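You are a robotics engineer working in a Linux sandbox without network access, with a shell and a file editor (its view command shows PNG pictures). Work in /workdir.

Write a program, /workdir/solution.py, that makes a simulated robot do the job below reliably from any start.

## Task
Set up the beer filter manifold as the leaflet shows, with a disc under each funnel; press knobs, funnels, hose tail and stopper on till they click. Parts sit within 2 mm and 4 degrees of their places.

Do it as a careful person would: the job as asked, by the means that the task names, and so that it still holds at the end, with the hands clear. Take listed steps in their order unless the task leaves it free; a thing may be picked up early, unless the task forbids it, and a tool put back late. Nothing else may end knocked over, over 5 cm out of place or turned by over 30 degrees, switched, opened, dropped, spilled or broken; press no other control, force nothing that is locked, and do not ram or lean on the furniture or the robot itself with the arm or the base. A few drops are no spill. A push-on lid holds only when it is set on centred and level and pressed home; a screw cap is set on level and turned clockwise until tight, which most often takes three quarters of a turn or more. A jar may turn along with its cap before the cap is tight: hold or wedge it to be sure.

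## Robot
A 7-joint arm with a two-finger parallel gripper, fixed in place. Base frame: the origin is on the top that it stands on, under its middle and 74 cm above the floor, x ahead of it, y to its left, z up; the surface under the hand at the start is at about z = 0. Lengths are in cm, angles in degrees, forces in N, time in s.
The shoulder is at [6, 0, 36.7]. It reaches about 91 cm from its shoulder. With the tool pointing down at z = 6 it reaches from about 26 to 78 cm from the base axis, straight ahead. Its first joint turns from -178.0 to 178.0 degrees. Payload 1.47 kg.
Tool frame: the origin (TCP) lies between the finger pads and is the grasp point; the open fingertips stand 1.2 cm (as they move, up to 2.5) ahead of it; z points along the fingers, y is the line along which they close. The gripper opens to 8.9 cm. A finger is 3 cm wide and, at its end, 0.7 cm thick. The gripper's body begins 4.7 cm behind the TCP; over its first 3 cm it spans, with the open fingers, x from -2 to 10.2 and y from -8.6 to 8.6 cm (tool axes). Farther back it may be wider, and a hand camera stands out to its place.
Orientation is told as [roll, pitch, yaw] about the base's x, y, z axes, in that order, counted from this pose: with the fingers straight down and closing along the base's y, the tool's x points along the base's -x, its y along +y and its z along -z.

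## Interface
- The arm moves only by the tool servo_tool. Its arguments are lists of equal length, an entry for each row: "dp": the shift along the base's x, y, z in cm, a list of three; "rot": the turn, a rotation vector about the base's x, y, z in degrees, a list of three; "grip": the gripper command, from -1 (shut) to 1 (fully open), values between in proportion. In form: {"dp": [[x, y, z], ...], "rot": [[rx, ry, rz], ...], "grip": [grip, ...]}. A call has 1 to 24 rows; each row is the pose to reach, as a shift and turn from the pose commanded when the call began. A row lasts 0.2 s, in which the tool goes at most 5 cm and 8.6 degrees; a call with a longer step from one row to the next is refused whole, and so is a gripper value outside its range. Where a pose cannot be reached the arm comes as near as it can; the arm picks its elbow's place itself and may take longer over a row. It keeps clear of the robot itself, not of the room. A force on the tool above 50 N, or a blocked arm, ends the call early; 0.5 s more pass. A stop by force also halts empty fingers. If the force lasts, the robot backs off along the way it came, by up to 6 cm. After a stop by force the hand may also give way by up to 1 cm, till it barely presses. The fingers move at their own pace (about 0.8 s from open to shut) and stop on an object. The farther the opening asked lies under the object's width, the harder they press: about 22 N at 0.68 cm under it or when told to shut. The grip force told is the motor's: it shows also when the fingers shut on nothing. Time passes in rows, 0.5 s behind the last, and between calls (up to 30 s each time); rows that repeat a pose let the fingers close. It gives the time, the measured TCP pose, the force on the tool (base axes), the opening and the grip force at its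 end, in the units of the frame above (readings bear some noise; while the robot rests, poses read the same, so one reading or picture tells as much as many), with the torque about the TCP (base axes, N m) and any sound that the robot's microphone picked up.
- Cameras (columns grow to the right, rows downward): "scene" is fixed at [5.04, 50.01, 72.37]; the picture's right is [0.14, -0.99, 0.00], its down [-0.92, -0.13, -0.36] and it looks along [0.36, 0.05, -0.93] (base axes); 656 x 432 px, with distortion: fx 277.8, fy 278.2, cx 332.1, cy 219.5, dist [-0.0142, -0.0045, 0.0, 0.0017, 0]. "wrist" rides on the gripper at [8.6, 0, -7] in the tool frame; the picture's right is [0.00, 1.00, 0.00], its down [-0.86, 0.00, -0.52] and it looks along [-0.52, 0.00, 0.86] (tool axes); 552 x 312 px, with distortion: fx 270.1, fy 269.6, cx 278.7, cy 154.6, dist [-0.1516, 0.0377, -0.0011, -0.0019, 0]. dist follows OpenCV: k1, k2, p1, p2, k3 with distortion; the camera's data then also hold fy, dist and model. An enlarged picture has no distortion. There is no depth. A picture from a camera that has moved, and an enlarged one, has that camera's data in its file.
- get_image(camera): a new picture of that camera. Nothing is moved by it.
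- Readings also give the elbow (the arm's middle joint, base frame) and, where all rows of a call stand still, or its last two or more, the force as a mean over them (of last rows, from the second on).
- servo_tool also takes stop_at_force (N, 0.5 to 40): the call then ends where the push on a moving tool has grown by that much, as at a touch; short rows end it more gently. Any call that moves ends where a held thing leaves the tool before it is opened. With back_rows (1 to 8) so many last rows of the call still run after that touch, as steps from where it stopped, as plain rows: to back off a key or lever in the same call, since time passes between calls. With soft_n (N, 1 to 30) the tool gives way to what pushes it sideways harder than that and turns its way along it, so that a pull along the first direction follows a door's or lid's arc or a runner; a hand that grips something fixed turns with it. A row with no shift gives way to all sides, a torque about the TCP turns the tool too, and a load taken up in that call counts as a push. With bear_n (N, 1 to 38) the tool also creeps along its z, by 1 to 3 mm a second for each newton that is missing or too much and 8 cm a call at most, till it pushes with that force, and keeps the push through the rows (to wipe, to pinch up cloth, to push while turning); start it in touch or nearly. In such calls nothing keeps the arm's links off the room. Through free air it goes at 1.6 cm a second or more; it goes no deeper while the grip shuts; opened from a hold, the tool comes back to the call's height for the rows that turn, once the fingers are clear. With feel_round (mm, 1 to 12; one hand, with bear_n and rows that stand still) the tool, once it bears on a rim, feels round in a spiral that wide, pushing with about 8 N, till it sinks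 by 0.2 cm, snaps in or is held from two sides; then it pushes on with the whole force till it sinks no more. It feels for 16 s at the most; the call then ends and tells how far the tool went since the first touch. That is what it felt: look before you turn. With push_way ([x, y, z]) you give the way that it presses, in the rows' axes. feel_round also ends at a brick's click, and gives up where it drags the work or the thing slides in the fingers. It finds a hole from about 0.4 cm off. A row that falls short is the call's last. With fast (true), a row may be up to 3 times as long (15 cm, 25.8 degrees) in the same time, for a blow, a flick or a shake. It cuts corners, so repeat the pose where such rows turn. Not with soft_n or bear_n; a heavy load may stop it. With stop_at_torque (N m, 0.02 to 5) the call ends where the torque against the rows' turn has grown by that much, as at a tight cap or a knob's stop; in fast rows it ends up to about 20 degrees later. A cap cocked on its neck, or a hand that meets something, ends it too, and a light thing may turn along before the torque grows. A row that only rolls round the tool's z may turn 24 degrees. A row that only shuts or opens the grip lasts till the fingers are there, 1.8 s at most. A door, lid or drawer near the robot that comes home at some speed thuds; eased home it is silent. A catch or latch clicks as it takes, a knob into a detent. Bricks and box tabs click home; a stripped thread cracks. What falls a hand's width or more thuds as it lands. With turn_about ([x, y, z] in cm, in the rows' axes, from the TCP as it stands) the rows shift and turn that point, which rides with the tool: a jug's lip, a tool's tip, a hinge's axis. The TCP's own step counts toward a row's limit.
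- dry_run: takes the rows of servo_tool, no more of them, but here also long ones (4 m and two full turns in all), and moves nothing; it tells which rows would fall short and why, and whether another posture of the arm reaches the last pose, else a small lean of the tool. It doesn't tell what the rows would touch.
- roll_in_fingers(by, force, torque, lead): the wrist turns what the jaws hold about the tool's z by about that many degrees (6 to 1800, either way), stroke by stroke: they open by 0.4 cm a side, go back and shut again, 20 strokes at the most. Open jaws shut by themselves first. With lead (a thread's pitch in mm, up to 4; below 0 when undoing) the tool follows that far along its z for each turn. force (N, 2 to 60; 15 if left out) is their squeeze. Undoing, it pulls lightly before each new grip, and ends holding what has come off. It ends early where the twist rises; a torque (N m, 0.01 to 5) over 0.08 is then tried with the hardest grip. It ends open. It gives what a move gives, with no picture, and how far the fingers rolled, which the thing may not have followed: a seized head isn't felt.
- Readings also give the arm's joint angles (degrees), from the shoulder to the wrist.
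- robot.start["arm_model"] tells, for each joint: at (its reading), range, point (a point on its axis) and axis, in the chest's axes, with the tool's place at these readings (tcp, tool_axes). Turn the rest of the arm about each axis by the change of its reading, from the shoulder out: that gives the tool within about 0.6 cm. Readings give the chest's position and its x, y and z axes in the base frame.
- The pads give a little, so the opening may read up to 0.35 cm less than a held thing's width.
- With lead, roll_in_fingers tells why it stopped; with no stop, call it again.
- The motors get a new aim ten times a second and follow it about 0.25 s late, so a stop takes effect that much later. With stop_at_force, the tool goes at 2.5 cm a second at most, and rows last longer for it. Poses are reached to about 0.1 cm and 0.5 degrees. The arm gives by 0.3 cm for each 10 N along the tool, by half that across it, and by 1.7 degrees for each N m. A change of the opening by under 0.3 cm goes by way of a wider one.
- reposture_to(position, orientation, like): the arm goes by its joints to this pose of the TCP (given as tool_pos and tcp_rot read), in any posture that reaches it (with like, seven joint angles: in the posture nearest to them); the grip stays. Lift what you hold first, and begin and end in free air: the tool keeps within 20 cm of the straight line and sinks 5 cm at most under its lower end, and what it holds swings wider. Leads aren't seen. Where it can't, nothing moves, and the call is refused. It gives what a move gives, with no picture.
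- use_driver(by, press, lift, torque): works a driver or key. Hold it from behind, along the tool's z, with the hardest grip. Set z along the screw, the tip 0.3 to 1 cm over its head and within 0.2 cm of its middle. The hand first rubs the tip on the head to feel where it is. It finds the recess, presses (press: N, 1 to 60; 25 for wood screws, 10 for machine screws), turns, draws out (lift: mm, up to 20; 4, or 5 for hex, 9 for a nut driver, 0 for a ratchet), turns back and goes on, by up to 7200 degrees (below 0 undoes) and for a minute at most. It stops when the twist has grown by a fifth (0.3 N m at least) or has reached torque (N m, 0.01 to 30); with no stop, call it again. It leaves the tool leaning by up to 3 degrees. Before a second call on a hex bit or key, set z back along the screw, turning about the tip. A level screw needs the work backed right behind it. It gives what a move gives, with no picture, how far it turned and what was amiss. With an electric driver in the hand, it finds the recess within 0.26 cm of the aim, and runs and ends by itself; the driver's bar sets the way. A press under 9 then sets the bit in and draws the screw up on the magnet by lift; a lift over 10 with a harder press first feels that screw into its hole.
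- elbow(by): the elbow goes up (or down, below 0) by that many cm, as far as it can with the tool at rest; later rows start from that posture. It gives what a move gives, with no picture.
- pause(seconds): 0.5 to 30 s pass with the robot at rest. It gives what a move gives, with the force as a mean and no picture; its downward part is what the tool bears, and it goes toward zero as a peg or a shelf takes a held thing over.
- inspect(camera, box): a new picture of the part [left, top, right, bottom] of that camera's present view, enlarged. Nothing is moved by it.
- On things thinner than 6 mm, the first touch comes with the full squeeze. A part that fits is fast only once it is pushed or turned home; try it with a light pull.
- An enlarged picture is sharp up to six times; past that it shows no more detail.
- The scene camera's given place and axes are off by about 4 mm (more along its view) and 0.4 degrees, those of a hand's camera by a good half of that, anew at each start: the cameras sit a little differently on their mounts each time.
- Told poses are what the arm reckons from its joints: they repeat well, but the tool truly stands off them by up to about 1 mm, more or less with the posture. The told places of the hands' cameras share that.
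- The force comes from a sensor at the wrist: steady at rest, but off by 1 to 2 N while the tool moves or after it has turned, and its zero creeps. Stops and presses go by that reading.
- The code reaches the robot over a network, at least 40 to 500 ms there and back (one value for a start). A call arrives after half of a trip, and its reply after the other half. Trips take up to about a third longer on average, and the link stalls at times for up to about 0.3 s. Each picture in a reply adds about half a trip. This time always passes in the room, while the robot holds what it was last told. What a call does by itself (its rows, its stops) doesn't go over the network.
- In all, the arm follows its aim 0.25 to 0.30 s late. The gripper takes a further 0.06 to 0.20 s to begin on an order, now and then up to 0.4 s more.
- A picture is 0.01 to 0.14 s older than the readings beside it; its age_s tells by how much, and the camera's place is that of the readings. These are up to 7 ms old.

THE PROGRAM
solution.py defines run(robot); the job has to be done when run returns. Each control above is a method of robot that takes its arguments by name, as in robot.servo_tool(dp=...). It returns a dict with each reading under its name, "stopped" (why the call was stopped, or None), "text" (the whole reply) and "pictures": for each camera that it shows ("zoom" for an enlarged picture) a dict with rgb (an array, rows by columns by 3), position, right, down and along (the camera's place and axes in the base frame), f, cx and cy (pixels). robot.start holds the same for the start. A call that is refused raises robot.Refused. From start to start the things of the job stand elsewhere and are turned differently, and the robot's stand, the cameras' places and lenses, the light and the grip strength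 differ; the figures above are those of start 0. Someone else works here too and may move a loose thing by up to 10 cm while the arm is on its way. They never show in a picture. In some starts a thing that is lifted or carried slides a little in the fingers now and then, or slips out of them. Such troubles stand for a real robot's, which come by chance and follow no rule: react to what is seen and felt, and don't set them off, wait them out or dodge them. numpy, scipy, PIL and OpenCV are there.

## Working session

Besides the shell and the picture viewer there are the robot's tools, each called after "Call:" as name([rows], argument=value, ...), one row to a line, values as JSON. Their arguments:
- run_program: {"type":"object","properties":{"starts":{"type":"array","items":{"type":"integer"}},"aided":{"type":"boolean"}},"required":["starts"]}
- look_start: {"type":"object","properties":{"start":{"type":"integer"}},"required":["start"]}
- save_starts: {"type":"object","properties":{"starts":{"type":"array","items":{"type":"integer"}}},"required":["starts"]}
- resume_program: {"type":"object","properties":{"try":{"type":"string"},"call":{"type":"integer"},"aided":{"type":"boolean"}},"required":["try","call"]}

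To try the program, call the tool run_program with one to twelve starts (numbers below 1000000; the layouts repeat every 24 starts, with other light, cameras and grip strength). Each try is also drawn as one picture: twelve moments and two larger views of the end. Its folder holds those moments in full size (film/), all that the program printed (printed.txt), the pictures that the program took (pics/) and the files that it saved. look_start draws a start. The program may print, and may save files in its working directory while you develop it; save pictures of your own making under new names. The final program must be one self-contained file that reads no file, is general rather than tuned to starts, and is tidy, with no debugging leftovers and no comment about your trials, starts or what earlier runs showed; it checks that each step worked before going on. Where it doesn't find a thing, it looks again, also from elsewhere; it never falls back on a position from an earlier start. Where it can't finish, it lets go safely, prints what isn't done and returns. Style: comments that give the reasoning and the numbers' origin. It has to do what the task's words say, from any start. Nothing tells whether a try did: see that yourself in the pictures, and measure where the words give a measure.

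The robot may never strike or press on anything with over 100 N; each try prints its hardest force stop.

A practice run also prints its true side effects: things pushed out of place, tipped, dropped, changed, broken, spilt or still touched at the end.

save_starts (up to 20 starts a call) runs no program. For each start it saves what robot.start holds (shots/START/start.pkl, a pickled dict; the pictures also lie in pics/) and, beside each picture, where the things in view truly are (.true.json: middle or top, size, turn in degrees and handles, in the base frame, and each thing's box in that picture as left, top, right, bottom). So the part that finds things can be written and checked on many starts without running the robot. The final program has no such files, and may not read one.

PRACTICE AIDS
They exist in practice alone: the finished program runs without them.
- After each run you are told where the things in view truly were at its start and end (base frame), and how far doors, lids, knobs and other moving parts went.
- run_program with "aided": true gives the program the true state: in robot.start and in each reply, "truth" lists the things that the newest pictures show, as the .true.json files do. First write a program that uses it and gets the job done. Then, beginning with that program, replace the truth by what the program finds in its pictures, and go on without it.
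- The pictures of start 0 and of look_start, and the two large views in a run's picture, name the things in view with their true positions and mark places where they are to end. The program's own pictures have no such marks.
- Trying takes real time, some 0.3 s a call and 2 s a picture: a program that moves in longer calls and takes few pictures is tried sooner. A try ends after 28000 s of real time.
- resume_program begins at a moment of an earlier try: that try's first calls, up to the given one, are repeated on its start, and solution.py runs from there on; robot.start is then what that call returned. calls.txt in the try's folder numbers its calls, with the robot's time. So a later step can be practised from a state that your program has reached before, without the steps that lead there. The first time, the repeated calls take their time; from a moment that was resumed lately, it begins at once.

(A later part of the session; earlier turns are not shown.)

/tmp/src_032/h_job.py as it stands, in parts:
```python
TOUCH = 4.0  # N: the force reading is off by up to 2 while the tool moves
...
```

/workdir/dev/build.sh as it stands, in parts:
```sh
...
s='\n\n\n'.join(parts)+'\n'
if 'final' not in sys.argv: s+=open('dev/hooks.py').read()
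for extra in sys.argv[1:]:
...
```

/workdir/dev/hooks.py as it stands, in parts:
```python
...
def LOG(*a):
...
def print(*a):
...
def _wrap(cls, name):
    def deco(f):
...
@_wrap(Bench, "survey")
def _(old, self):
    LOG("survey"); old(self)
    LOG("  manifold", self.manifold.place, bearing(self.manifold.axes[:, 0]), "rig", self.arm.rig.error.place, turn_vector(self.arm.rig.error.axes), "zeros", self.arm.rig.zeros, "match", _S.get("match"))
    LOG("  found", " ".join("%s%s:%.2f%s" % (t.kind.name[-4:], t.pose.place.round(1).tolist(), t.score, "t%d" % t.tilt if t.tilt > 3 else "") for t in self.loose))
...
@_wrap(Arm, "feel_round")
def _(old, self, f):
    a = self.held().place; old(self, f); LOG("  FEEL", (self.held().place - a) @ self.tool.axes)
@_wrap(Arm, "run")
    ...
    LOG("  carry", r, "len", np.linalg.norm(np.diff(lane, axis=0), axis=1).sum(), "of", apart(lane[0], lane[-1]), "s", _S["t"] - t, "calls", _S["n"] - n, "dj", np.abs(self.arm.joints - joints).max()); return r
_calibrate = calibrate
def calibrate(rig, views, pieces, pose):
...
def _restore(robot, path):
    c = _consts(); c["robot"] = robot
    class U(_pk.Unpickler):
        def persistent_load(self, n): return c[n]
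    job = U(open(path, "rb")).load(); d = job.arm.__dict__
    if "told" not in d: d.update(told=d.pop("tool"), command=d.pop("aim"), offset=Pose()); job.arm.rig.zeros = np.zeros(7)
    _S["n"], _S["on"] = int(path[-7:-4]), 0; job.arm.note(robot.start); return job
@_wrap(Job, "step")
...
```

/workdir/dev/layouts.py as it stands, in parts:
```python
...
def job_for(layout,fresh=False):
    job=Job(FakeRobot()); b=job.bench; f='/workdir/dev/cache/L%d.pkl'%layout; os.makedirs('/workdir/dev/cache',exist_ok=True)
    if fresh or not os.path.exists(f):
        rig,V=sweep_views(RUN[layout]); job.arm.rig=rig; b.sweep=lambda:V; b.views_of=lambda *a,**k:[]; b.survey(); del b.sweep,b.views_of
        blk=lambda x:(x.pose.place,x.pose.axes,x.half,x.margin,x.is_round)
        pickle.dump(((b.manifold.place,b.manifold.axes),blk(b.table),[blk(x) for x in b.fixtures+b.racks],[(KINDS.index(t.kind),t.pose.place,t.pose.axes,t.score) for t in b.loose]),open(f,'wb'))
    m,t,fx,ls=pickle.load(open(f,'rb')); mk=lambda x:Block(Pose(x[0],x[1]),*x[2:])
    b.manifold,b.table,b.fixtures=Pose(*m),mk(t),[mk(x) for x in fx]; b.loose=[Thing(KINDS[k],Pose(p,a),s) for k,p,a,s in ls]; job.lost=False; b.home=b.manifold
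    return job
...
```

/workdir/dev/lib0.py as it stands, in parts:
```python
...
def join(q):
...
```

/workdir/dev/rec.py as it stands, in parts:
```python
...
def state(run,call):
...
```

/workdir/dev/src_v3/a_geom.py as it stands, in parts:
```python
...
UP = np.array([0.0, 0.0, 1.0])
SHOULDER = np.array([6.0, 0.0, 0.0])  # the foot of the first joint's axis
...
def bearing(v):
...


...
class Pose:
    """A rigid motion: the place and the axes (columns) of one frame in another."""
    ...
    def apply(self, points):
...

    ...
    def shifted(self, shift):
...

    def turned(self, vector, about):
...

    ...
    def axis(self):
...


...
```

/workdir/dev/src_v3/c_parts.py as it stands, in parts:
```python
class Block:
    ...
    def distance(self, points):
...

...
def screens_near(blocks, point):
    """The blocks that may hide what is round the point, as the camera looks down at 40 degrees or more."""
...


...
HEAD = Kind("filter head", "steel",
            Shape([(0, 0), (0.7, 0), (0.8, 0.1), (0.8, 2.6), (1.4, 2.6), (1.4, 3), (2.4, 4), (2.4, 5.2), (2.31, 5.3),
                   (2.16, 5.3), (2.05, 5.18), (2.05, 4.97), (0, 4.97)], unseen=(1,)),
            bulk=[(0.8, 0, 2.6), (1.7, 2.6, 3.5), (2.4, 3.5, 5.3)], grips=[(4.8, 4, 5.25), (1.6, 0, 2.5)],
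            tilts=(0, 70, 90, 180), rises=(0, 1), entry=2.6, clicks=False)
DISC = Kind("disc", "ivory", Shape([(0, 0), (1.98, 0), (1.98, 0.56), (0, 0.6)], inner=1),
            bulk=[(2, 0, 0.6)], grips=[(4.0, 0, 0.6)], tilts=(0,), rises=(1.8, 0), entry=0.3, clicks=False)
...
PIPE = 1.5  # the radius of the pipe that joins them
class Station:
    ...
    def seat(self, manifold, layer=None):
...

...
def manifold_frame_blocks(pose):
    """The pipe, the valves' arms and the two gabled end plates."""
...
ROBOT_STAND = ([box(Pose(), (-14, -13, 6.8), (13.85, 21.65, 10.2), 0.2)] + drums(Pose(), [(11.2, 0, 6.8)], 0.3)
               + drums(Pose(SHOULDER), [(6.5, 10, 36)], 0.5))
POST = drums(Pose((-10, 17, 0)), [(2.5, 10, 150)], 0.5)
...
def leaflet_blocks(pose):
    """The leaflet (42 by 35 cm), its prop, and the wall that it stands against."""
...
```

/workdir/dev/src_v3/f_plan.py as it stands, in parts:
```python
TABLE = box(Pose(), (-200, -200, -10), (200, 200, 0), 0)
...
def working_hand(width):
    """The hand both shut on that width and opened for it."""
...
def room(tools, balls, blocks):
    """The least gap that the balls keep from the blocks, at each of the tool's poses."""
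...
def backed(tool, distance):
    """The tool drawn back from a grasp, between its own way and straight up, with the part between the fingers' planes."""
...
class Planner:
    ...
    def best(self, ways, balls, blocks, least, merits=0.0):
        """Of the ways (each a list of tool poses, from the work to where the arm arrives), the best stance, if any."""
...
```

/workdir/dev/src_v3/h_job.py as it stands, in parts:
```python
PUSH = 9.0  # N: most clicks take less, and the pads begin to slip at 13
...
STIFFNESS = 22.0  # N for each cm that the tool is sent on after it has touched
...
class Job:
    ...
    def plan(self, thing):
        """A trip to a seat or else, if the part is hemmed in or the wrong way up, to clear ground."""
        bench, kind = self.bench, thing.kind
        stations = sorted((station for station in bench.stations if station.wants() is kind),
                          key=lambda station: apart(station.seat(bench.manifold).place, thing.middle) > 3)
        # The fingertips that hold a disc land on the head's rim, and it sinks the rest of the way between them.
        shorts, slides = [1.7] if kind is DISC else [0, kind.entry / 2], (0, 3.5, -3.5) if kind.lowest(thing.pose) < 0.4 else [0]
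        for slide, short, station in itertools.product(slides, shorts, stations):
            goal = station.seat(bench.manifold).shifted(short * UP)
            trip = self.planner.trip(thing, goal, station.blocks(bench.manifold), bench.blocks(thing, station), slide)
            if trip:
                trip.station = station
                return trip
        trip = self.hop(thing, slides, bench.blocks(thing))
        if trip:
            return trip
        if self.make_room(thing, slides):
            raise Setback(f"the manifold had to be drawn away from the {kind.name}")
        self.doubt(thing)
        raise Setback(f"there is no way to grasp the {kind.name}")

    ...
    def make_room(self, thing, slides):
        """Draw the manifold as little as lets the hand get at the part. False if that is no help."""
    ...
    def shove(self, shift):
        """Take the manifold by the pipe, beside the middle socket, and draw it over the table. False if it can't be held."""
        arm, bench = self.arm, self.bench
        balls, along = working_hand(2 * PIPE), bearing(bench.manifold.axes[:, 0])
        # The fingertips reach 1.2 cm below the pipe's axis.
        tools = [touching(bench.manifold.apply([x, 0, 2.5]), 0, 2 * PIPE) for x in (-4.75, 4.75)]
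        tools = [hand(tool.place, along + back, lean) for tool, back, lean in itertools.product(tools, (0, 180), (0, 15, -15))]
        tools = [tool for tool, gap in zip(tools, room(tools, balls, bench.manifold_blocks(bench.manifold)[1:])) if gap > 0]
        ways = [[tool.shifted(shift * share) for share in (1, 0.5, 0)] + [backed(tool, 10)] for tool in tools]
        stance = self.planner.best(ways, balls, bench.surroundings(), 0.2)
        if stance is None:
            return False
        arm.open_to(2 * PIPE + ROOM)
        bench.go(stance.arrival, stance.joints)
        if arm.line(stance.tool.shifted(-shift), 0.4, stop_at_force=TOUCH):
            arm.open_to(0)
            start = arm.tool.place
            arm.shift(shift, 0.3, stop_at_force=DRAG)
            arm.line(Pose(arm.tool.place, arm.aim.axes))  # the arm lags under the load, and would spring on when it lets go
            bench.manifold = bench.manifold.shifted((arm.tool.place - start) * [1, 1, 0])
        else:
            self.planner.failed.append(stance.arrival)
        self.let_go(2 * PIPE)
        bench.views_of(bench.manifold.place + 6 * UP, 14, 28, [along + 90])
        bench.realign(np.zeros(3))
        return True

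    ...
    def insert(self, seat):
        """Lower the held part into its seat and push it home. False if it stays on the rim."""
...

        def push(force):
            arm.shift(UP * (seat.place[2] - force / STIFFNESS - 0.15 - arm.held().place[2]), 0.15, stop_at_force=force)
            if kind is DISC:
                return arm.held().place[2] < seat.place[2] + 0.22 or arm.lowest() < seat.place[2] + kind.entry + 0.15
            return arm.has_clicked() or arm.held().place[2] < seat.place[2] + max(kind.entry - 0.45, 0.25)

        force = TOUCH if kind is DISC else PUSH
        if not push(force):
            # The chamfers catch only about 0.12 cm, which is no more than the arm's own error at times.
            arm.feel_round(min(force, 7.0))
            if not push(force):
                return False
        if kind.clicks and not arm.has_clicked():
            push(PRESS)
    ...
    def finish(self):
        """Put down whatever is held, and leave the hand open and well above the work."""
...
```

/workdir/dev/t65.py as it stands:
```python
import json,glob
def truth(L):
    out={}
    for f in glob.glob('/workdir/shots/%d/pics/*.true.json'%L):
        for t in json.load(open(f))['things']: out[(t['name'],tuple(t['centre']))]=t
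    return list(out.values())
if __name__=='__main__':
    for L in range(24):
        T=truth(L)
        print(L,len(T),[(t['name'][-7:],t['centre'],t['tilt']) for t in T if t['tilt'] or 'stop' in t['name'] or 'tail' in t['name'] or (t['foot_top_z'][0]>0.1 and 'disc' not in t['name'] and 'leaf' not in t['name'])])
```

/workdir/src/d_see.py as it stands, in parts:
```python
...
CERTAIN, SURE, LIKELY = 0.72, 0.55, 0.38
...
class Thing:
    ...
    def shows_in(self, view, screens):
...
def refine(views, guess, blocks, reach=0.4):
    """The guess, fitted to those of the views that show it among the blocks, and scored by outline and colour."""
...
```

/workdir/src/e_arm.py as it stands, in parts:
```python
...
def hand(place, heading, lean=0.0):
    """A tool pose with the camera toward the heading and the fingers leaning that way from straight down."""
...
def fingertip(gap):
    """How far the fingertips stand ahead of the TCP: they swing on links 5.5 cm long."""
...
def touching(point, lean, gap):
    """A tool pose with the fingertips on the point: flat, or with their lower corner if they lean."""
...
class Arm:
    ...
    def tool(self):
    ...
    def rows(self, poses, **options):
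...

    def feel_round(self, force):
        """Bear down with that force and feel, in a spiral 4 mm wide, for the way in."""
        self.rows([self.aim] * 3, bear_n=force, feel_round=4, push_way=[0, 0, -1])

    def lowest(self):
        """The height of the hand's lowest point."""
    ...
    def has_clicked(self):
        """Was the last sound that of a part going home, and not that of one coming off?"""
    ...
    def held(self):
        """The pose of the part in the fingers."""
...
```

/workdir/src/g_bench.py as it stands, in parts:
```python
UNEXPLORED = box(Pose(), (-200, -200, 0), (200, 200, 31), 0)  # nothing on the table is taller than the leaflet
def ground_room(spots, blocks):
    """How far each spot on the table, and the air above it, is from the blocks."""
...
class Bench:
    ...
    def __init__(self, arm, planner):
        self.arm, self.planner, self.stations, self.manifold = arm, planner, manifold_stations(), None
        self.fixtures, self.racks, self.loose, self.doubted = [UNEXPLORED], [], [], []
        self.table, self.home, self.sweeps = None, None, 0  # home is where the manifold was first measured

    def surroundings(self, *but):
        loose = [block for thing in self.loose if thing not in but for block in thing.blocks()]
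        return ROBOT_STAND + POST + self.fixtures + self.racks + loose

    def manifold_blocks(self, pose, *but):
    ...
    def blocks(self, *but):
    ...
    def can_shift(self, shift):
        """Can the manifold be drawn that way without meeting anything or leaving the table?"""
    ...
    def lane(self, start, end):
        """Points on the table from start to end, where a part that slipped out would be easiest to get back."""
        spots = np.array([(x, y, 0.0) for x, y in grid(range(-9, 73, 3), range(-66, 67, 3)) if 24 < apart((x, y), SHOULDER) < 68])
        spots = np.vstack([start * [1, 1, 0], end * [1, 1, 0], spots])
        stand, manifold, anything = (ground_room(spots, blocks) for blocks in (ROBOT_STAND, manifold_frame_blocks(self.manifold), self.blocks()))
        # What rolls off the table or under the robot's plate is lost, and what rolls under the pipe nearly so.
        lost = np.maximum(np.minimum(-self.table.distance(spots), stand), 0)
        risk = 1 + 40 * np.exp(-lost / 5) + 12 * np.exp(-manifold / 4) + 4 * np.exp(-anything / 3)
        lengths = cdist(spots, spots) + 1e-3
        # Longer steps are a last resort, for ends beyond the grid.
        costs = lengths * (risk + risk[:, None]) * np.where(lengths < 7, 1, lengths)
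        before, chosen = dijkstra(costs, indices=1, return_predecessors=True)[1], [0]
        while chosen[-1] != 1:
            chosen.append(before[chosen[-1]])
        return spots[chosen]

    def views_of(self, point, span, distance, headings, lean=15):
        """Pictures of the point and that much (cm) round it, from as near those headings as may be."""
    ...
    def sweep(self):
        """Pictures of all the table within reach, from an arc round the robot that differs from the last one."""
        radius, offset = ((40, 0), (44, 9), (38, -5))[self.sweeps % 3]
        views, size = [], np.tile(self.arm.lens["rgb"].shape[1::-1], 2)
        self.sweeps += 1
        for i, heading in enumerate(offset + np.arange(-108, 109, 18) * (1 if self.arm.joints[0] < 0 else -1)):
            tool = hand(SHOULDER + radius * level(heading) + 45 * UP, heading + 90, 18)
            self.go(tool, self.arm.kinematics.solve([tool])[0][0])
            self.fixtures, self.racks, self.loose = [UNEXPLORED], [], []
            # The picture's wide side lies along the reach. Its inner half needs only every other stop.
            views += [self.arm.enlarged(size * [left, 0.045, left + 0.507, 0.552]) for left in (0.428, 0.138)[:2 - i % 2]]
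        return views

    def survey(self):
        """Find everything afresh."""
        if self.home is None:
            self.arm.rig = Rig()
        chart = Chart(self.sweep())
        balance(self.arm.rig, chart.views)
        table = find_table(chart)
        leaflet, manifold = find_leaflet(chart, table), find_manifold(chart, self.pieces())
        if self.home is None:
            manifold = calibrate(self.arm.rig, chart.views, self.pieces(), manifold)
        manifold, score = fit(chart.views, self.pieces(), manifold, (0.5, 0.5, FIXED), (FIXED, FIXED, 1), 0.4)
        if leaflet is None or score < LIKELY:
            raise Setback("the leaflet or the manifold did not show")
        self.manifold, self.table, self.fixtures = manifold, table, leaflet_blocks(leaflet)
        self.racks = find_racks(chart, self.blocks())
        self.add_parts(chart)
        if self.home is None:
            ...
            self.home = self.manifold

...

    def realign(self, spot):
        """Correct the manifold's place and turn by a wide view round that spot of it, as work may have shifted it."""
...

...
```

```bash
cd /workdir && grep -n -E "PRINT|SHOVE|look_round|survey|found|STOPPED|PLAN filter" runs/055_start107/log.txt | cut -c1-230 | sed -n 1,75p
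```

```text
1:[   1    1s #1] survey
3:[ 106  105s #74]   found nnel[33.3, 48.6, 0.0]:0.93 nnel[24.0, 60.5, 0.0]:0.93 nnel[4.5, 55.8, 0.0]:0.92 lid[23.6, 50.2, 0.0]:0.96 lid[14.8, 43.3, 0.0]:0.95 lid[2.0, 24.6, 0.0]:0.94 disc[32.3, -29.4, 1.8]:0.99 disc[31.6, -21.5, 
22:[ 203  204s #139]     STOPPED stopped in row 3: it sank and bears again, or is held from two sides; the commanded pose is now the measured one [23.1, 16.75, 7.23] [-0.2, 0.1, 1.6] 2.35
30:[ 234  237s #158] PRINT Looking again, as the valve knob is not where it was.
31:[ 243  251s #168] look_round [45.8, 53.63, 1.0] gone [] new [('valve knob', [48.4, 58.7, 1.0], 0, np.float64(0.92))]
47:[ 312  344s #220]     STOPPED stopped in row 10: the held thing left the tool; the commanded pose is now the measured one [49.3, -24.38, 12.0] [0.2, 1.1, -0.1] 0.0
48:[ 312  344s #220] PRINT Looking again, as it slipped out of the fingers.
50:[ 330  366s #238] look_round [26.97, 0.88, 5.0] gone [] new []
51:[ 340  383s #248] look_round [49.3, -24.38, 12.0] gone [] new [('hose tail', [53.2, -22.3, 1.0], 90, np.float64(0.71))]
72:[ 408  484s #309] PLAN filter head [14.24, -33.9, 0.0] t0 -> left socket a0 w4.8 tip [0.0, 3.48] gaps 4.36 2.49
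83:[ 449  538s #341] PLAN filter head [43.43, -36.75, 0.0] t0 -> middle socket a0 w4.8 tip [0.0, 3.48] gaps 8.07 2.49
89:[ 468  568s #359]     STOPPED stopped in row 9: the held thing left the tool; the commanded pose is now the measured one [48.28, -29.43, 14.06] [1.4, 1.3, -0.4] 0.0
90:[ 468  568s #359] PRINT Looking again, as it slipped out of the fingers.
92:[ 508  593s #377] look_round [28.3, 16.33, 5.6] gone [] new []
93:[ 533  632s #388] look_round [48.28, -29.43, 14.06] gone [] new [('filter head', [52.7, -27.8, 2.7], 179, np.float64(0.92))]
94:[ 565  632s #388] PLAN filter head [52.66, -27.77, 5.33] t179 -> [43.83, -39.79, 0.89] a135 w1.6 tip [-0.32, 1.78] gaps 5.21 4.92
99:[ 588  685s #402]     STOPPED stopped in row 15: the held thing left the tool; the commanded pose is now the measured one [48.39, -32.61, 13.0] [0.2, -1.1, 0.1] 0.0
100:[ 588  685s #402] PRINT Looking again, as it slipped out of the fingers.
101:[ 601  699s #412] look_round [48.39, -32.61, 13.0] gone [] new [('filter head', [59.0, -33.6, 2.7], 179, np.float64(0.89))]
102:[ 629  699s #412] PLAN filter head [58.92, -33.63, 5.34] t178 -> [43.83, -39.79, 0.89] a135 w1.6 tip [-0.32, 1.78] gaps 10.04 4.92
108:[ 684  769s #433] PLAN filter head [43.85, -39.81, 0.84] t69 -> middle socket a-25 w4.8 tip [-0.46, 3.63] gaps 4.51 2.89
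114:[ 717  820s #455]     STOPPED stopped in row 16: the held thing left the tool; the commanded pose is now the measured one [51.08, -17.83, 12.87] [0.9, 0.9, 0.1] 0.0
115:[ 717  820s #455] PRINT Looking again, as it slipped out of the fingers.
117:[ 762  846s #473] look_round [28.3, 16.32, 5.6] gone [] new []
118:[ 792  885s #483] look_round [51.08, -17.83, 12.87] gone [] new [('filter head', [33.5, -14.1, 3.6], 0, np.float64(0.43))]
119:[ 792  885s #483] PLAN filter head [27.69, -41.71, 0.0] t0 -> middle socket a0 w4.8 tip [0.0, 3.48] gaps 5.55 2.66
130:[ 838  951s #516] PLAN filter head [33.5, -14.14, 1.0] t0 -> right socket a0 w4.8 tip [0.0, 3.48] gaps 1.76 2.42
134:[ 844  961s #525] PRINT Looking again, as the filter head is not where it was.
135:[ 873  975s #535] look_round [33.5, -14.14, 3.65] gone [] new []
136:[ 873  975s #535] PRINT Looking again, as no filter head showed.
137:[ 873  975s #535] survey
139:[1021 1041s #583]   found nnel[33.2, 48.7, 0.0]:0.93 nnel[4.3, 55.8, 0.0]:0.93 nnel[23.9, 60.5, 0.0]:0.92 lid[23.5, 50.2, 0.0]:0.96 lid[14.7, 43.3, 0.0]:0.96 lid[2.0, 24.5, 0.0]:0.92 disc[32.4, -29.4, 1.8]:1.00 disc[31.6, -21.
140:[1092 1091s #595] SHOVE True [11.95, -1.05, -0.0] moved [0.0, 0.0, 0.0] 0.0
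141:[1092 1091s #595] PRINT Looking again, as the manifold had to be drawn away from the filter head.
142:[1154 1138s #605] SHOVE True [11.95, -1.05, -0.0] moved [0.0, 0.0, 0.0] 0.0
143:[1154 1138s #605] PRINT Looking again, as the manifold had to be drawn away from the filter head.
144:[1216 1184s #615] SHOVE True [11.95, -1.05, -0.0] moved [0.0, 0.0, 0.0] 0.0
145:[1216 1184s #615] PRINT Looking again, as the manifold had to be drawn away from the filter head.
146:[1280 1232s #625] SHOVE True [11.95, -1.05, -0.0] moved [0.0, 0.0, 0.0] 0.0
147:[1280 1232s #625] PRINT Looking again, as the manifold had to be drawn away from the filter head.
148:[1345 1279s #635] SHOVE True [11.95, -1.05, -0.0] moved [0.0, 0.0, 0.0] 0.0
149:[1345 1279s #635] PRINT Looking again, as the manifold had to be drawn away from the filter head.
150:[1409 1327s #645] SHOVE True [11.95, -1.05, -0.0] moved [0.0, 0.0, 0.0] 0.0
151:[1409 1327s #645] PRINT Looking again, as the manifold had to be drawn away from the filter head.
152:[1480 1373s #655] SHOVE True [11.95, -1.05, -0.0] moved [0.0, 0.0, 0.0] 0.0
153:[1480 1373s #655] PRINT Looking again, as the manifold had to be drawn away from the filter head.
154:[1545 1421s #665] SHOVE True [11.95, -1.05, -0.0] moved [0.0, 0.0, 0.0] 0.0
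155:[1545 1421s #665] PRINT Looking again, as the manifold had to be drawn away from the filter head.
156:[1621 1468s #675] SHOVE True [11.95, -1.05, -0.0] moved [0.0, 0.0, 0.0] 0.0
157:[1621 1468s #675] PRINT Looking again, as the manifold had to be drawn away from the filter head.
158:[1694 1516s #685] SHOVE True [11.95, -1.05, -0.0] moved [0.0, 0.0, 0.0] 0.0
159:[1694 1516s #685] PRINT Looking again, as the manifold had to be drawn away from the filter head.
160:[1765 1563s #695] SHOVE True [11.95, -1.05, -0.0] moved [0.0, 0.0, 0.0] 0.0
161:[1765 1563s #695] PRINT Looking again, as the manifold had to be drawn away from the filter head.
162:[1837 1611s #705] SHOVE True [11.95, -1.05, -0.0] moved [0.0, 0.0, 0.0] 0.0
163:[1837 1611s #705] PRINT Looking again, as the manifold had to be drawn away from the filter head.
164:[1903 1658s #715] SHOVE True [11.95, -1.05, -0.0] moved [0.0, 0.0, 0.0] 0.0
165:[1903 1658s #715] PRINT Looking again, as the manifold had to be drawn away from the filter head.
166:[1960 1697s #718]     STOPPED stopped in row 24: the force on the tool passed its limit at 50 N (the readings are from after the stop); the commanded pose is now the measured one [28.73, 21.08, 6.27] [0.2, 0.1, -0.2] 4.25
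167:[1966 1705s #725] SHOVE True [11.95, -1.05, -0.0] moved [0.0, 0.0, 0.0] 0.0
168:[1966 1705s #725] PRINT Looking again, as the manifold had to be drawn away from the filter head.
169:[2029 1752s #735] SHOVE True [11.95, -1.05, -0.0] moved [0.0, 0.0, 0.0] 0.0
170:[2029 1752s #735] PRINT Looking again, as the manifold had to be drawn away from the filter head.
171:[2085 1800s #745] SHOVE True [11.95, -1.05, -0.0] moved [0.0, 0.0, 0.0] 0.0
172:[2085 1800s #745] PRINT Looking again, as the manifold had to be drawn away from the filter head.
173:[2148 1847s #755] SHOVE True [11.95, -1.05, -0.0] moved [0.0, 0.0, 0.0] 0.0
174:[2148 1847s #755] PRINT Looking again, as the manifold had to be drawn away from the filter head.
175:[2214 1895s #765] SHOVE True [11.95, -1.05, -0.0] moved [0.0, 0.0, 0.0] 0.0
176:[2214 1895s #765] PRINT Looking again, as the manifold had to be drawn away from the filter head.
177:[2271 1942s #775] SHOVE True [11.95, -1.05, -0.0] moved [0.0, 0.0, 0.0] 0.0
178:[2271 1942s #775] PRINT Looking again, as the manifold had to be drawn away from the filter head.
179:[2331 1990s #785] SHOVE True [11.95, -1.05, -0.0] moved [0.0, 0.0, 0.0] 0.0
180:[2331 1990s #785] PRINT Looking again, as the manifold had to be drawn away from the filter head.
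181:[2397 2036s #795] SHOVE True [11.95, -1.05, -0.0] moved [0.0, 0.0, 0.0] 0.0
182:[2397 2036s #795] PRINT Looking again, as the manifold had to be drawn away from the filter head.
```

```bash
cd /workdir && sed -n 139p runs/055_start107/log.txt | cut -c200-700; sed -n 3p runs/055_start107/log.txt | cut -c200-900; cat runs/055_start107/printed.txt | tail -8 | cut -c1-200; ls dev; ls runs/055_start107 | grep -v '^m[0-9]' | head -60 | tr '\n' ' '
```

```text
, 1.8]:1.00 disc[31.6, -21.5, 1.8]:0.99 disc[30.9, -13.5, 1.8]:0.98 head[25.3, 5.1, 5.3]:0.44t179
 1.8]:0.99 disc[31.6, -21.5, 1.8]:0.99 disc[30.8, -13.5, 1.8]:0.98 knob[44.8, 34.8, 0.0]:0.92 knob[45.9, 53.6, 0.0]:0.90 knob[0.4, 43.7, 0.0]:0.87 tail[40.5, -28.8, 0.0]:0.87 head[27.7, -41.7, 0.0]:0.80 head[43.4, -36.8, 0.0]:0.77 head[14.2, -33.9, 0.0]:0.75 pper[42.2, 6.0, 0.0]:0.89
Not done: the lid on the left socket.
Not done: the disc on the middle socket.
Not done: the funnel on the middle socket.
Not done: the lid on the middle socket.
Not done: the filter head on the right socket.
Not done: the disc on the right socket.
Not done: the funnel on the right socket.
Not done: the lid on the right socket.
brief.py
build.sh
cache
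calib.py
crop.py
e1.py
e2.py
e3.py
e4.py
e5.py
final_v1.py
final_v2.py
hooks.py
layouts.py
ld.py
lib0.py
meas.py
mosaic.py
o1.txt
o2.txt
off.py
rec.py
res.sh
s.png
s2.png
sheet.py
src_v3
sub.py
sweeps.py
t1.py
t10.py
t11.py
t12.py
t13.py
t14.py
t15.py
t2.py
t20.py
t21.py
t22.py
t23.py
t24.py
t25.py
t26.py
t27.py
t28.py
t3.py
t4.py
t40.py
t41.py
t42.py
t5.py
t50.py
t51.py
t52.py
t53.py
t54.py
t55.py
t56.py
t57.py
t58.py
t59.py
t6.py
t60.py
t61.py
t62.py
t63.py
t64.py
t65.py
t66.py
t67.py
t68.py
t69.py
t7.py
t70.py
t71.py
t72.py
t73.py
t74.py
t75.py
t76.py
t77.py
t78.py
t79.py
t8.py
t80.py
t81.py
t82.py
t83.py
t9.py
unused.py
variant.txt
w0.pkl
w1.pkl
w10.pkl
w11.pkl
w2.pkl
w3.pkl
w4.pkl
w5.pkl
w6.pkl
w7.pkl
w8.pkl
w9.pkl
x1.py
x10.py
x11.py
x12.py
x13.py
x14.py
x15.py
x2.py
x3.py
x4.py
x5.py
x6.py
x7.py
x8.py
x9.py
xr.py
calls.txt film film.png log.txt pics printed.txt solution.py state001.pkl state074.pkl state108.pkl state144.pkl state158.pkl state203.pkl state221.pkl state229.pkl state280.pkl state309.pkl state341.pkl state360.pkl state368.pkl state403.pkl state433.pkl state456.pkl state464.pkl state516.pkl state525.pkl state535.pkl state583.pkl state595.pkl state605.pkl state615.pkl state625.pkl state635.pkl state645.pkl state655.pkl state665.pkl state675.pkl state685.pkl state695.pkl state705.pkl state715.pkl state725.pkl state735.pkl state745.pkl state755.pkl state765.pkl state775.pkl state785.pkl 
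```

Call:
look_start(start=107)

```text
t: 0.0
tool_pos: [31.57, 26.47, 32.19]
tcp_rot: [0.0, 0.0, 0.0]
contact_force: [0.0, 0.0, 0.0]
torque: [0.0, 0.0, 0.0]
finger_gap: 8.88
grip_force: 0.1
joint angles: [41.4, -19.3, 4.2, 137.2, 1.6, 62.0, -135.3]
elbow: [2.18, -2.82, 66.08]
chest position: [-0.0, 0.0, 36.69]
chest axes: [[1.0, 0.0, 0.0], [0.0, 1.0, 0.0], [0.0, 0.0, 1.0]]
pictures: runs/061_start107/pics/000_scene.png, runs/061_start107/pics/000_wrist.png
```

View /workdir/runs/061_start107/pics/000_scene.png

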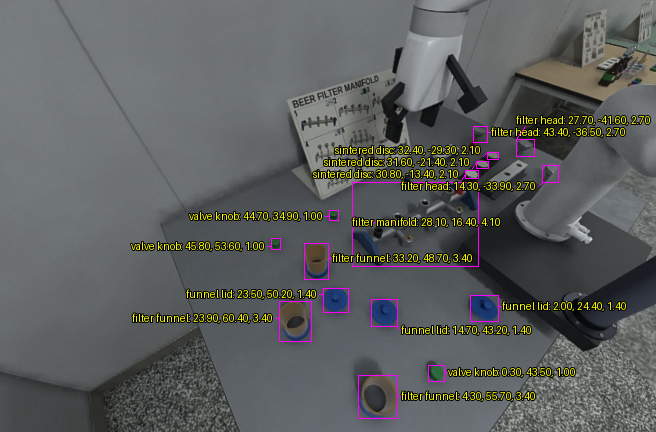

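```bash
cd /workdir && cat dev/rec.py; cat dev/t69.py; cat dev/sweeps.py; cat dev/t83.py | head -40
```

```text
"""recorded views of a run, by call number, with the Job state of that step"""
import sys,glob,re,pickle,os
sys.path.insert(0,'/workdir/dev'); from ld import load
for _f in sorted(glob.glob('/workdir/src/[a-h]*.py')): exec(compile(open(_f).read(),_f,'exec'))
def toldof(p): return Pose(p['position'],np.array([p[k] for k in ('right','down','along')]).T)
def picture(run,call):
    calls=[int(l.split()[0]) for l in open(run+'/calls.txt') if l.strip().endswith('inspect')]
    files=sorted(glob.glob(run+'/pics/*_zoom.png'),key=lambda f:int(os.path.basename(f).split('_')[0]))
    return load(files[calls.index(call)-len(calls)])
def state(run,call):
    f=max((f for f in glob.glob(run+'/state*.pkl') if int(re.findall(r'\d+',f)[-1])<call),key=lambda f:int(re.findall(r'\d+',f)[-1]))
    g=globals(); c={n:v for n,v in g.items() if isinstance(v,(Kind,Shape,Block)) or isinstance(v,type)}
    c.update({"shape"+k.name:k.shape for k in KINDS}); c.update({"stand%d"%i:b for i,b in enumerate(ROBOT_STAND)}); c['robot']=None
    class U(pickle.Unpickler):
        def persistent_load(self,n): return c[n]
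    job=U(open(f,'rb')).load(); d=job.arm.__dict__
    if "told" not in d: d.update(told=d.pop("tool"), command=d.pop("aim"), offset=Pose()); job.arm.rig.zeros = np.zeros(7)
    return job
def view_at(run,call,gap):
    job=state(run,call); p=picture(run,call); told=toldof(p); tool=told@job.arm.mount.inverse()
    job.arm.told,job.arm.offset,job.arm.gap=tool,Pose(),gap
    return job,View(p,told,job.arm.rig,finger_screens(tool,gap))
def lines(run,pat):
    return [(int(re.search(r'#(\d+)',l).group(1)),l.strip()) for l in open(run+'/log.txt') if re.search(pat,l)]
def marked(view,pieces,screens=(),text=''):
    im=np.ascontiguousarray(np.clip(view.picture["rgb"][...,::-1]*1.15,0,255).astype(np.uint8))
    for p in Outline(view,pieces,screens).pixels: cv2.circle(im,tuple((p*16).astype(int).tolist()),14,(0,255,0),-1,cv2.LINE_AA,4)
    cv2.putText(im,text,(4,300),0,0.55,(0,0,255),2); return im
def grid_sheet(ims,cols,out='/tmp/a.png',k=1.0):
    ims=[cv2.resize(i,(int(552*k),int(312*k)),interpolation=cv2.INTER_AREA) for i in ims]; ims=ims+[ims[0]*0]*(-len(ims)%cols)
    cv2.imwrite(out,np.vstack([np.hstack(ims[i:i+cols]) for i in range(0,len(ims),cols)]))
def poses_of(run):
    out={}
    with open(run+'/poses.pkl','rb') as f:
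        while True:
            try: n,place,axes,joints,gap,pic=pickle.load(f)
            except EOFError: return out
            out[n]=(Pose(place,axes),joints,gap,pic)
exec(open('/workdir/dev/layouts.py').read()); sys.argv.append('x')
exec(open('/workdir/dev/t65.py').read().split("if __name__")[0])
for L in eval(sys.argv[1]):
    t0=time.time(); b=job_for(L,fresh=True).bench; bad=[]
    for t in truth(L):
        k=[k for k in KINDS if k.name.split()[-1] in t['name'].split()[-1]]
        if k and not any(x.kind is k[0] and np.linalg.norm(x.middle-t['centre'])<(1.4 if t['tilt'] else 0.7) for x in b.loose): bad.append((t['name'],t['centre']))
    odd=['%s%s t%d %.2f'%(t.kind.name[-4:],t.middle.round(1).tolist(),t.tilt,t.score) for t in b.loose if t.score<0.62 or t.tilt>4 or t.kind is STOPPER or (t.kind is not DISC and abs(t.kind.lowest(t.pose))>0.1)]
    print(L,'%.0fs'%(time.time()-t0),len(b.loose),'MISSED %s'%bad if bad else '',odd,flush=True)
exec(open('/workdir/dev/rec.py').read())
def sweep_runs():
    out=[]
    for d in sorted(glob.glob('/workdir/runs/0*')):
        if int(d.split('/')[-1][:3])<16 or not os.path.exists(d+'/calls.txt'): continue
        n=sum(l.strip().endswith('inspect') for l in open(d+'/calls.txt'))
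        if n>=19 and n==len(glob.glob(d+'/pics/*_zoom.png')): out.append(d)
    return sorted(glob.glob('/workdir/runs/011_*'))+out
def sweep_views(run):
    rig=Rig(); files=sorted(glob.glob(run+'/pics/*_zoom.png'),key=lambda f:int(os.path.basename(f).split('_')[0]))[:20]
    views=[View(p,toldof(p),rig) for p in map(load,files)]
    for v in views: v.hinges=[(np.zeros(3),np.zeros(3))]*7
    balance(rig,views); return rig,views
"""do joint-zero offsets explain the posture-dependent error?"""
exec(open('/workdir/dev/rec.py').read())
import warnings; warnings.simplefilter('ignore')
def run_one(run,use,train):
    job=state(run,999); P=poses_of(run); pieces=Bench(None,None).pieces(); calls=sorted(P); K=job.arm.kinematics
    rig=Rig(); rig.error=job.arm.rig.error; m=job.bench.home; delta=np.zeros(7)
    V=[View(picture(run,n),P[n][0]@job.arm.mount,rig,finger_screens(P[n][0],P[n][2])) for n in calls]
    base=[v.told for v in V]; J=np.array([P[n][1] for n in calls])
    so=np.zeros(16)
    for reach in (16,12,8,5,4,4):
        _,_,pts,ways=K.forward(J); S=[];rows=[]
        for i in train:
            o=Outline(V[i],[(s,m@q) for s,q in pieces])
            if len(o.points):
                s=EdgeSearch(o,reach); c=V[i].camera; S.append(s)
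                jr=np.array([-s.motion(pts[i,j])[:,3:]@ways[i,j] for j in range(7)]).T
                rows.append(np.c_[-s.motion(c.place,c.axes),s.motion(m.place)[:,[0,1,5]],jr])
        ch=settle(S,np.vstack(rows),[0.3]*6+[1,1,2]+[FIXED]+[use]*5+[FIXED],np.geomspace(reach/2,1,4),so); so+=ch
        rig.error=rig.error@Pose(ch[:3],turn(ch[3:6])); m=m.turned(UP*ch[8],m.place).shifted([*ch[6:8],0]); delta+=ch[9:]
        for v,b,a,c in zip(V,base,K.poses(J),K.poses(J+delta)): v.told=c@a.inverse()@b
    R=[]
    for v in V[20:]:
        g=slid([v],pieces,m,(0,0,7))[0]; p,s=fit([v],pieces,g,(0.5,0.5,FIXED),(FIXED,FIXED,1),0.3,(0,0,7)); c=v.at_height(np.array([276,156.]),7); R.append((p.apply(m.local(c))-c)[:2])
    R=np.linalg.norm(R,axis=1); print(run[-8:],use,len(train),'rig',rig.error.place.round(2),turn_vector(rig.error.axes).round(2),'m',m.place.round(2),'joints',delta.round(2),'rms %.3f max %.2f'%(np.sqrt((R**2).mean()),R.max()),'match %.2f'%match(V[20:],[(s,m@q) for s,q in pieces]),flush=True)
for run in sys.argv[1:]:
    for use,train in ((FIXED,range(26)),(0.15,range(26)),(0.15,range(50)),(1,range(50))): run_one(run,use,train)
```

```bash
cd /workdir && cat > dev/t84.py <<'E'
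exec(open('/workdir/dev/rec.py').read())
job=state('runs/055_start107',584); b=job.bench; m=b.manifold
print([ (s.name,s.filled) for s in b.stations], bearing(m.axes[:,0]))
balls=working_hand(2*PIPE); along=bearing(m.axes[:,0])
for fill in ((0,0,0),(1,1,0),(1,1,1),(3,1,1),(3,3,3),(4,4,4)):
    for s,f in zip(b.stations[5:],fill): s.filled=f
    print(fill)
    for x in (-4.75,4.75):
      for back in (0,180):
        row=[]
        for roll in (0,20,35,50,-20,-35,-50):
            c=m.apply([x,0,3.7]); t=hand(c+UP*(fingertip(2*PIPE)-1.0),along+back,0).turned(roll*m.axes[:,0],c)
            way=[t.shifted(-d*t.axis) for d in (0,2,4,7,10)]
            row.append('%d:%.2f/%.2f'%(roll,room(way,balls,b.manifold_blocks(m)[1:]).min(),room([t],balls,[TABLE])[0]))
        print('  ',x,back,' '.join(row))
E
OMP_NUM_THREADS=1 python dev/t84.py; grep -l "SHOVE" runs/0*/log.txt
```

```text
[('left valve', 1), ('middle valve', 1), ('right valve', 1), ('red port', 1), ('black port', 1), ('left socket', 1), ('middle socket', 1), ('right socket', 0)] -95.02734019385721
(0, 0, 0)
   -4.75 0 0:2.11/2.68 20:1.67/1.98 35:1.60/1.46 50:1.60/1.08 -20:1.67/1.98 -35:1.60/1.46 -50:1.60/1.08
   -4.75 180 0:2.11/2.68 20:1.67/1.98 35:1.60/1.46 50:1.60/1.08 -20:1.67/1.98 -35:1.60/1.46 -50:1.60/1.08
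   4.75 0 0:0.91/2.68 20:1.51/1.98 35:1.60/1.46 50:1.60/1.08 -20:1.51/1.98 -35:1.60/1.46 -50:1.60/1.08
   4.75 180 0:2.11/2.68 20:1.67/1.98 35:1.60/1.46 50:1.60/1.08 -20:1.67/1.98 -35:1.60/1.46 -50:1.60/1.08
(1, 1, 0)
   -4.75 0 0:0.37/2.68 20:0.54/1.98 35:0.61/1.46 50:0.76/1.08 -20:0.54/1.98 -35:0.61/1.46 -50:0.76/1.08
   -4.75 180 0:0.37/2.68 20:0.54/1.98 35:0.61/1.46 50:0.76/1.08 -20:0.54/1.98 -35:0.61/1.46 -50:0.76/1.08
   4.75 0 0:0.37/2.68 20:0.54/1.98 35:0.61/1.46 50:0.76/1.08 -20:0.54/1.98 -35:0.61/1.46 -50:0.76/1.08
   4.75 180 0:0.37/2.68 20:0.54/1.98 35:0.61/1.46 50:0.76/1.08 -20:0.54/1.98 -35:0.61/1.46 -50:0.76/1.08
(1, 1, 1)
   -4.75 0 0:0.37/2.68 20:0.54/1.98 35:0.61/1.46 50:0.76/1.08 -20:0.54/1.98 -35:0.61/1.46 -50:0.76/1.08
   -4.75 180 0:0.37/2.68 20:0.54/1.98 35:0.61/1.46 50:0.76/1.08 -20:0.54/1.98 -35:0.61/1.46 -50:0.76/1.08
   4.75 0 0:0.37/2.68 20:0.54/1.98 35:0.61/1.46 50:0.76/1.08 -20:0.54/1.98 -35:0.61/1.46 -50:0.76/1.08
   4.75 180 0:0.37/2.68 20:0.54/1.98 35:0.61/1.46 50:0.76/1.08 -20:0.54/1.98 -35:0.61/1.46 -50:0.76/1.08
(3, 1, 1)
   -4.75 0 0:-4.50/2.68 20:-1.53/1.98 35:-0.00/1.46 50:0.28/1.08 -20:-1.53/1.98 -35:-0.00/1.46 -50:0.28/1.08
   -4.75 180 0:-2.39/2.68 20:-1.35/1.98 35:-0.00/1.46 50:0.28/1.08 -20:-1.35/1.98 -35:-0.00/1.46 -50:0.28/1.08
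   4.75 0 0:0.37/2.68 20:0.54/1.98 35:0.61/1.46 50:0.76/1.08 -20:0.54/1.98 -35:0.61/1.46 -50:0.76/1.08
   4.75 180 0:-0.50/2.68 20:0.50/1.98 35:0.61/1.46 50:0.76/1.08 -20:0.50/1.98 -35:0.61/1.46 -50:0.76/1.08
(3, 3, 3)
   -4.75 0 0:-4.50/2.68 20:-1.53/1.98 35:-0.00/1.46 50:0.28/1.08 -20:-1.53/1.98 -35:-0.00/1.46 -50:0.28/1.08
   -4.75 180 0:-4.50/2.68 20:-1.53/1.98 35:-0.00/1.46 50:0.28/1.08 -20:-1.53/1.98 -35:-0.00/1.46 -50:0.28/1.08
   4.75 0 0:-4.50/2.68 20:-1.53/1.98 35:-0.00/1.46 50:0.28/1.08 -20:-1.53/1.98 -35:-0.00/1.46 -50:0.28/1.08
   4.75 180 0:-4.50/2.68 20:-1.53/1.98 35:-0.00/1.46 50:0.28/1.08 -20:-1.53/1.98 -35:-0.00/1.46 -50:0.28/1.08
(4, 4, 4)
   -4.75 0 0:-4.50/2.68 20:-1.53/1.98 35:-0.00/1.46 50:0.28/1.08 -20:-1.53/1.98 -35:-0.00/1.46 -50:0.28/1.08
   -4.75 180 0:-4.50/2.68 20:-1.53/1.98 35:-0.00/1.46 50:0.28/1.08 -20:-1.53/1.98 -35:-0.00/1.46 -50:0.28/1.08
   4.75 0 0:-4.50/2.68 20:-1.53/1.98 35:-0.00/1.46 50:0.28/1.08 -20:-1.53/1.98 -35:-0.00/1.46 -50:0.28/1.08
   4.75 180 0:-4.50/2.68 20:-1.53/1.98 35:-0.00/1.46 50:0.28/1.08 -20:-1.53/1.98 -35:-0.00/1.46 -50:0.28/1.08
runs/042_start42/log.txt
runs/043_start42/log.txt
runs/044_start42/log.txt
runs/045_start42/log.txt
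runs/053_start66/log.txt
runs/055_start107/log.txt
```

```bash
cd /workdir && cp -r src dev/src_v4 && python - <<'E'
import sys; sys.path.insert(0,'dev'); from sub import sub
sub('h_job.py',
('''        def push(force):
            arm.shift(UP * (seat.place[2] - force / STIFFNESS - 0.15 - arm.held().place[2]), 0.15, stop_at_force=force)
            if kind is DISC:
                return arm.held().place[2] < seat.place[2] + 0.22 or arm.lowest() < seat.place[2] + kind.entry + 0.15
            return arm.has_clicked() or arm.held().place[2] < seat.place[2] + max(kind.entry - 0.45, 0.25)

        force = TOUCH if kind is DISC else PUSH
        if not push(force):
            # The chamfers catch only about 0.12 cm, which is no more than the arm's own error at times.
            arm.feel_round(min(force, 7.0))
            if not push(force):
                return False
''','''        def push(force):
            arm.shift(UP * (seat.place[2] - force / STIFFNESS - 0.15 - arm.held().place[2]), 0.15, stop_at_force=force)
            return arm.has_clicked() or arm.held().place[2] < seat.place[2] + max(kind.entry - 0.45, 0.25)

        if kind is DISC:  # the rim is near enough, as a disc is squared up afterwards
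            push(TOUCH)
            return arm.held().place[2] - lead < seat.place[2] + kind.entry + 0.5
        if not push(PUSH):
            # The chamfers catch only about 0.12 cm, which is no more than the arm's own error at times.
            arm.feel_round()
            if not push(PUSH):
                return False
'''),
('''        if self.make_room(thing, slides):
''','''        if bench.bears_out(thing) and self.make_room(thing, slides):
'''),
('''        balls, along = working_hand(2 * PIPE), bearing(bench.manifold.axes[:, 0])
        # The fingertips reach 1.2 cm below the pipe's axis.
        tools = [touching(bench.manifold.apply([x, 0, 2.5]), 0, 2 * PIPE) for x in (-4.75, 4.75)]
        tools = [hand(tool.place, along + back, lean) for tool, back, lean in itertools.product(tools, (0, 180), (0, 15, -15))]
        tools = [tool for tool, gap in zip(tools, room(tools, balls, bench.manifold_blocks(bench.manifold)[1:])) if gap > 0]
        ways = [[tool.shifted(shift * share) for share in (1, 0.5, 0)] + [backed(tool, 10)] for tool in tools]
        stance = self.planner.best(ways, balls, bench.surroundings(), 0.2)
''','''        balls, along = working_hand(2 * PIPE), bench.manifold.axes[:, 0]
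        # The fingertips reach 1.2 cm past the pipe's axis. Tipped round that axis, the hand passes beside the heads and funnels.
        tools = [hand(middle + UP * (fingertip(2 * PIPE) - 1.2), bearing(along) + back).turned(tip * along, middle)
                 for middle in bench.manifold.apply([[-4.75, 0, 3.7], [4.75, 0, 3.7]]) for back in (0, 180) for tip in (0, 50, -50)]
        gaps = room(tools, balls, bench.manifold_blocks(bench.manifold)[1:])
        ways = [[tool.shifted(shift * share) for share in (1, 0.5, 0)] + [backed(tool, 10)] for tool in tools]
        stance = self.planner.best(ways, balls, bench.surroundings(), 0.2, np.where(gaps > 0.2, 2 * np.minimum(gaps, 2), -np.inf))
'''),
("14, 28, [along + 90])","14, 28, [bearing(along) + 90])"))
sub('e_arm.py',
('''    def feel_round(self, force):
        """Bear down with that force and feel, in a spiral 4 mm wide, for the way in."""
        self.rows([self.aim] * 3, bear_n=force, feel_round=4, push_way=[0, 0, -1])
''','''    def feel_round(self):
        """Bear down with half the force at which the pads slip, and feel, in a spiral 4 mm wide, for the way in."""
        self.rows([self.aim] * 3, bear_n=7, feel_round=4, push_way=[0, 0, -1])
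'''))
sub('g_bench.py',
('''    def realign(self, spot):''','''    def bears_out(self, thing):
        """Does a part that showed only weakly still show from three more sides?"""
        headings = bearing(thing.middle - SHOULDER) + np.array([] if thing.score > CERTAIN else [110, 0, -110])
        views = self.views_of(thing.middle, thing.kind.shape.bound + 1.2, 24, headings, lean=-10)
        return not views or refine(views, thing, self.blocks(thing)).score > LIKELY

    def realign(self, spot):'''),
('''        self.fixtures, self.racks, self.loose, self.doubted = [UNEXPLORED], [], [], []
''','''        self.leaflet, self.fixtures, self.racks, self.loose, self.doubted = [], [UNEXPLORED], [], [], []
'''),
('''        return ROBOT_STAND + POST + self.fixtures + self.racks + loose''','''        return ROBOT_STAND + POST + self.leaflet + self.fixtures + self.racks + loose'''),
('''        stand, manifold, anything = (ground_room(spots, blocks) for blocks in (ROBOT_STAND, manifold_frame_blocks(self.manifold), self.blocks()))
        # What rolls off the table or under the robot's plate is lost, and what rolls under the pipe nearly so.
        lost = np.maximum(np.minimum(-self.table.distance(spots), stand), 0)
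''','''        stands, manifold, anything = (ground_room(spots, blocks) for blocks in
                                      (ROBOT_STAND + self.leaflet, manifold_frame_blocks(self.manifold), self.blocks()))
        # What rolls off the table, or under the robot's plate or the leaflet, is lost, and what rolls under the pipe nearly so.
        lost = np.maximum(np.minimum(-self.table.distance(spots), stands), 0)
'''),
('''            self.fixtures, self.racks, self.loose = [UNEXPLORED], [], []
''','''            self.leaflet, self.fixtures, self.racks, self.loose = [], [UNEXPLORED], [], []
'''),
('''        self.manifold, self.table, self.fixtures = manifold, table, leaflet_blocks(leaflet)
''','''        self.manifold, self.table, self.leaflet, self.fixtures = manifold, table, leaflet_blocks(leaflet), []
'''))
s=open('dev/hooks.py').read()
s=s.replace('''def _(old, self, f):
    a = self.held().place; old(self, f);''','''def _(old, self):
    a = self.held().place; old(self);''')
s=s.replace('''    _S["n"], _S["on"] = int(path''','''    if not hasattr(job.bench, "leaflet"): job.bench.leaflet, job.bench.fixtures = job.bench.fixtures[:4], job.bench.fixtures[4:]
    _S["n"], _S["on"] = int(path''')
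s=s.replace('''_calibrate = calibrate''','''@_wrap(Bench, "bears_out")
def _(old, self, t):
    n = _S["n"]; r = old(self, t); LOG("  BEARS OUT", r, t.kind.name, t.middle, t.score); return r
_calibrate = calibrate''')
open('dev/hooks.py','w').write(s)
s=open('dev/rec.py').read()
s=s.replace('''    return job
def view_at''','''    if not hasattr(job.bench, "leaflet"): job.bench.leaflet, job.bench.fixtures = job.bench.fixtures[:4], job.bench.fixtures[4:]
    return job
def view_at''')
open('dev/rec.py','w').write(s)
s=open('dev/layouts.py').read()
s=s.replace("job.arm.rig=rig; b.sweep=lambda:V; b.views_of=lambda *a,**k:[]; b.survey(); del b.sweep,b.views_of\n","b.sweep=lambda:[setattr(v,'rig',job.arm.rig) or v for v in V]; b.views_of=lambda *a,**k:[]\n        with contextlib.suppress(Setback): b.survey()\n        del b.sweep,b.views_of\n")
s=s.replace("for x in b.fixtures+b.racks]","for x in b.leaflet+b.fixtures+b.racks]").replace("b.manifold,b.table,b.fixtures=Pose(*m),mk(t),[mk(x) for x in fx];","b.manifold,b.table,b.leaflet,b.fixtures=Pose(*m),mk(t),[mk(x) for x in fx[:4]],[mk(x) for x in fx[4:]];")
open('dev/layouts.py','w').write(s)
E
grep -n "lowest()" src/*.py
cat > /tmp/x.py <<'E'
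def experiment(robot):
    job = _restore(robot, "/workdir/runs/055_start107/state583.pkl"); b = job.bench
    t = [t for t in b.loose if t.kind is HEAD][0]
    _refine = refine
    def rf(v, g, bl, *a):
        r = _refine(v, g, bl, *a); LOG("refine", r.score, r.middle, [g.shows_in(x, screens_near(bl, g.middle)) for x in v]); return r
    globals()["refine"] = rf
    b.bears_out(t); b.loose.remove(t)
    for shift in (5 * b.manifold.axes[:, 1], -5 * b.manifold.axes[:, 1], 5 * b.manifold.axes[:, 0], -5 * b.manifold.axes[:, 0]):
        LOG("can", b.can_shift(shift))
        if b.can_shift(shift): job.shove(shift)
    job.finish()
E
dev/build.sh /tmp/x.py
```

```text
src/h_job.py:297:        lead = max(arm.held().place[2] - arm.lowest(), 0) if kind is DISC else 0
2187 lines
```

Call:
resume_program(try="055_start107", call=583)

```text
start 107: the program ran to its end; ended at 1177 s after 76 calls; force stops 0; side effects: none; picture: runs/062_start107/film.png
truly, at the start (base frame, cm): filter manifold middle [28.1, 16.4, 4.1], turned -95.0 degrees; filter head middle [43.4, -36.5, 2.7], turned -1.0 degrees; sintered disc middle [30.8, -13.4, 2.1], turned -84.0 degrees; funnel lid middle [23.5, 50.2, 1.4], turned 5.0 degrees; filter head middle [27.7, -41.6, 2.7], turned -141.0 degrees; sintered disc middle [31.6, -21.4, 2.1], turned -84.0 degrees; funnel lid middle [2.0, 24.4, 1.4], turned 130.0 degrees; filter head middle [14.3, -33.9, 2.7], turned 14.0 degrees; sintered disc middle [32.4, -29.3, 2.1], turned -84.0 degrees; funnel lid middle [14.7, 43.2, 1.4], turned 129.0 degrees; filter funnel middle [33.2, 48.7, 3.4], turned -33.0 degrees; valve knob middle [45.8, 53.6, 1.0], turned -128.0 degrees; filter funnel middle [4.3, 55.7, 3.4], turned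 -110.0 degrees; valve knob middle [44.7, 34.9, 1.0], turned 156.0 degrees; filter funnel middle [23.9, 60.4, 3.4], turned 66.0 degrees; valve knob middle [0.3, 43.5, 1.0], turned -107.0 degrees
truly, at the end (base frame, cm): filter manifold middle [25.7, 16.4, 4.1], turned -94.0 degrees; filter head middle [16.9, 32.6, 2.7], turned -147.0 degrees; sintered disc middle [30.8, -13.4, 2.1], turned -84.0 degrees; funnel lid middle [23.5, 50.2, 1.4], turned 5.0 degrees; filter head middle [25.9, 16.4, 8.3], turned -35.0 degrees; sintered disc middle [31.6, -21.4, 2.1], turned -84.0 degrees; funnel lid middle [2.0, 24.4, 1.4], turned 130.0 degrees; filter head middle [26.6, 25.8, 8.3], turned 91.0 degrees; sintered disc middle [32.4, -29.3, 2.1], turned -84.0 degrees; funnel lid middle [14.7, 43.2, 1.4], turned 129.0 degrees; filter funnel middle [33.2, 48.7, 3.4], turned -33.0 degrees; valve knob middle [19.9, 7.3, 5.8], turned -82.0 degrees; filter funnel middle [4.3, 55.7, 3.4], turned -110.0 degrees; valve knob middle [21.4, 26.3, 5.8], turned -108.0 degrees; filter funnel middle [23.9, 60.4, 3.4], turned 66.0 degrees; valve knob middle [20.7, 16.8, 5.8], turned -146.0 degrees
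```

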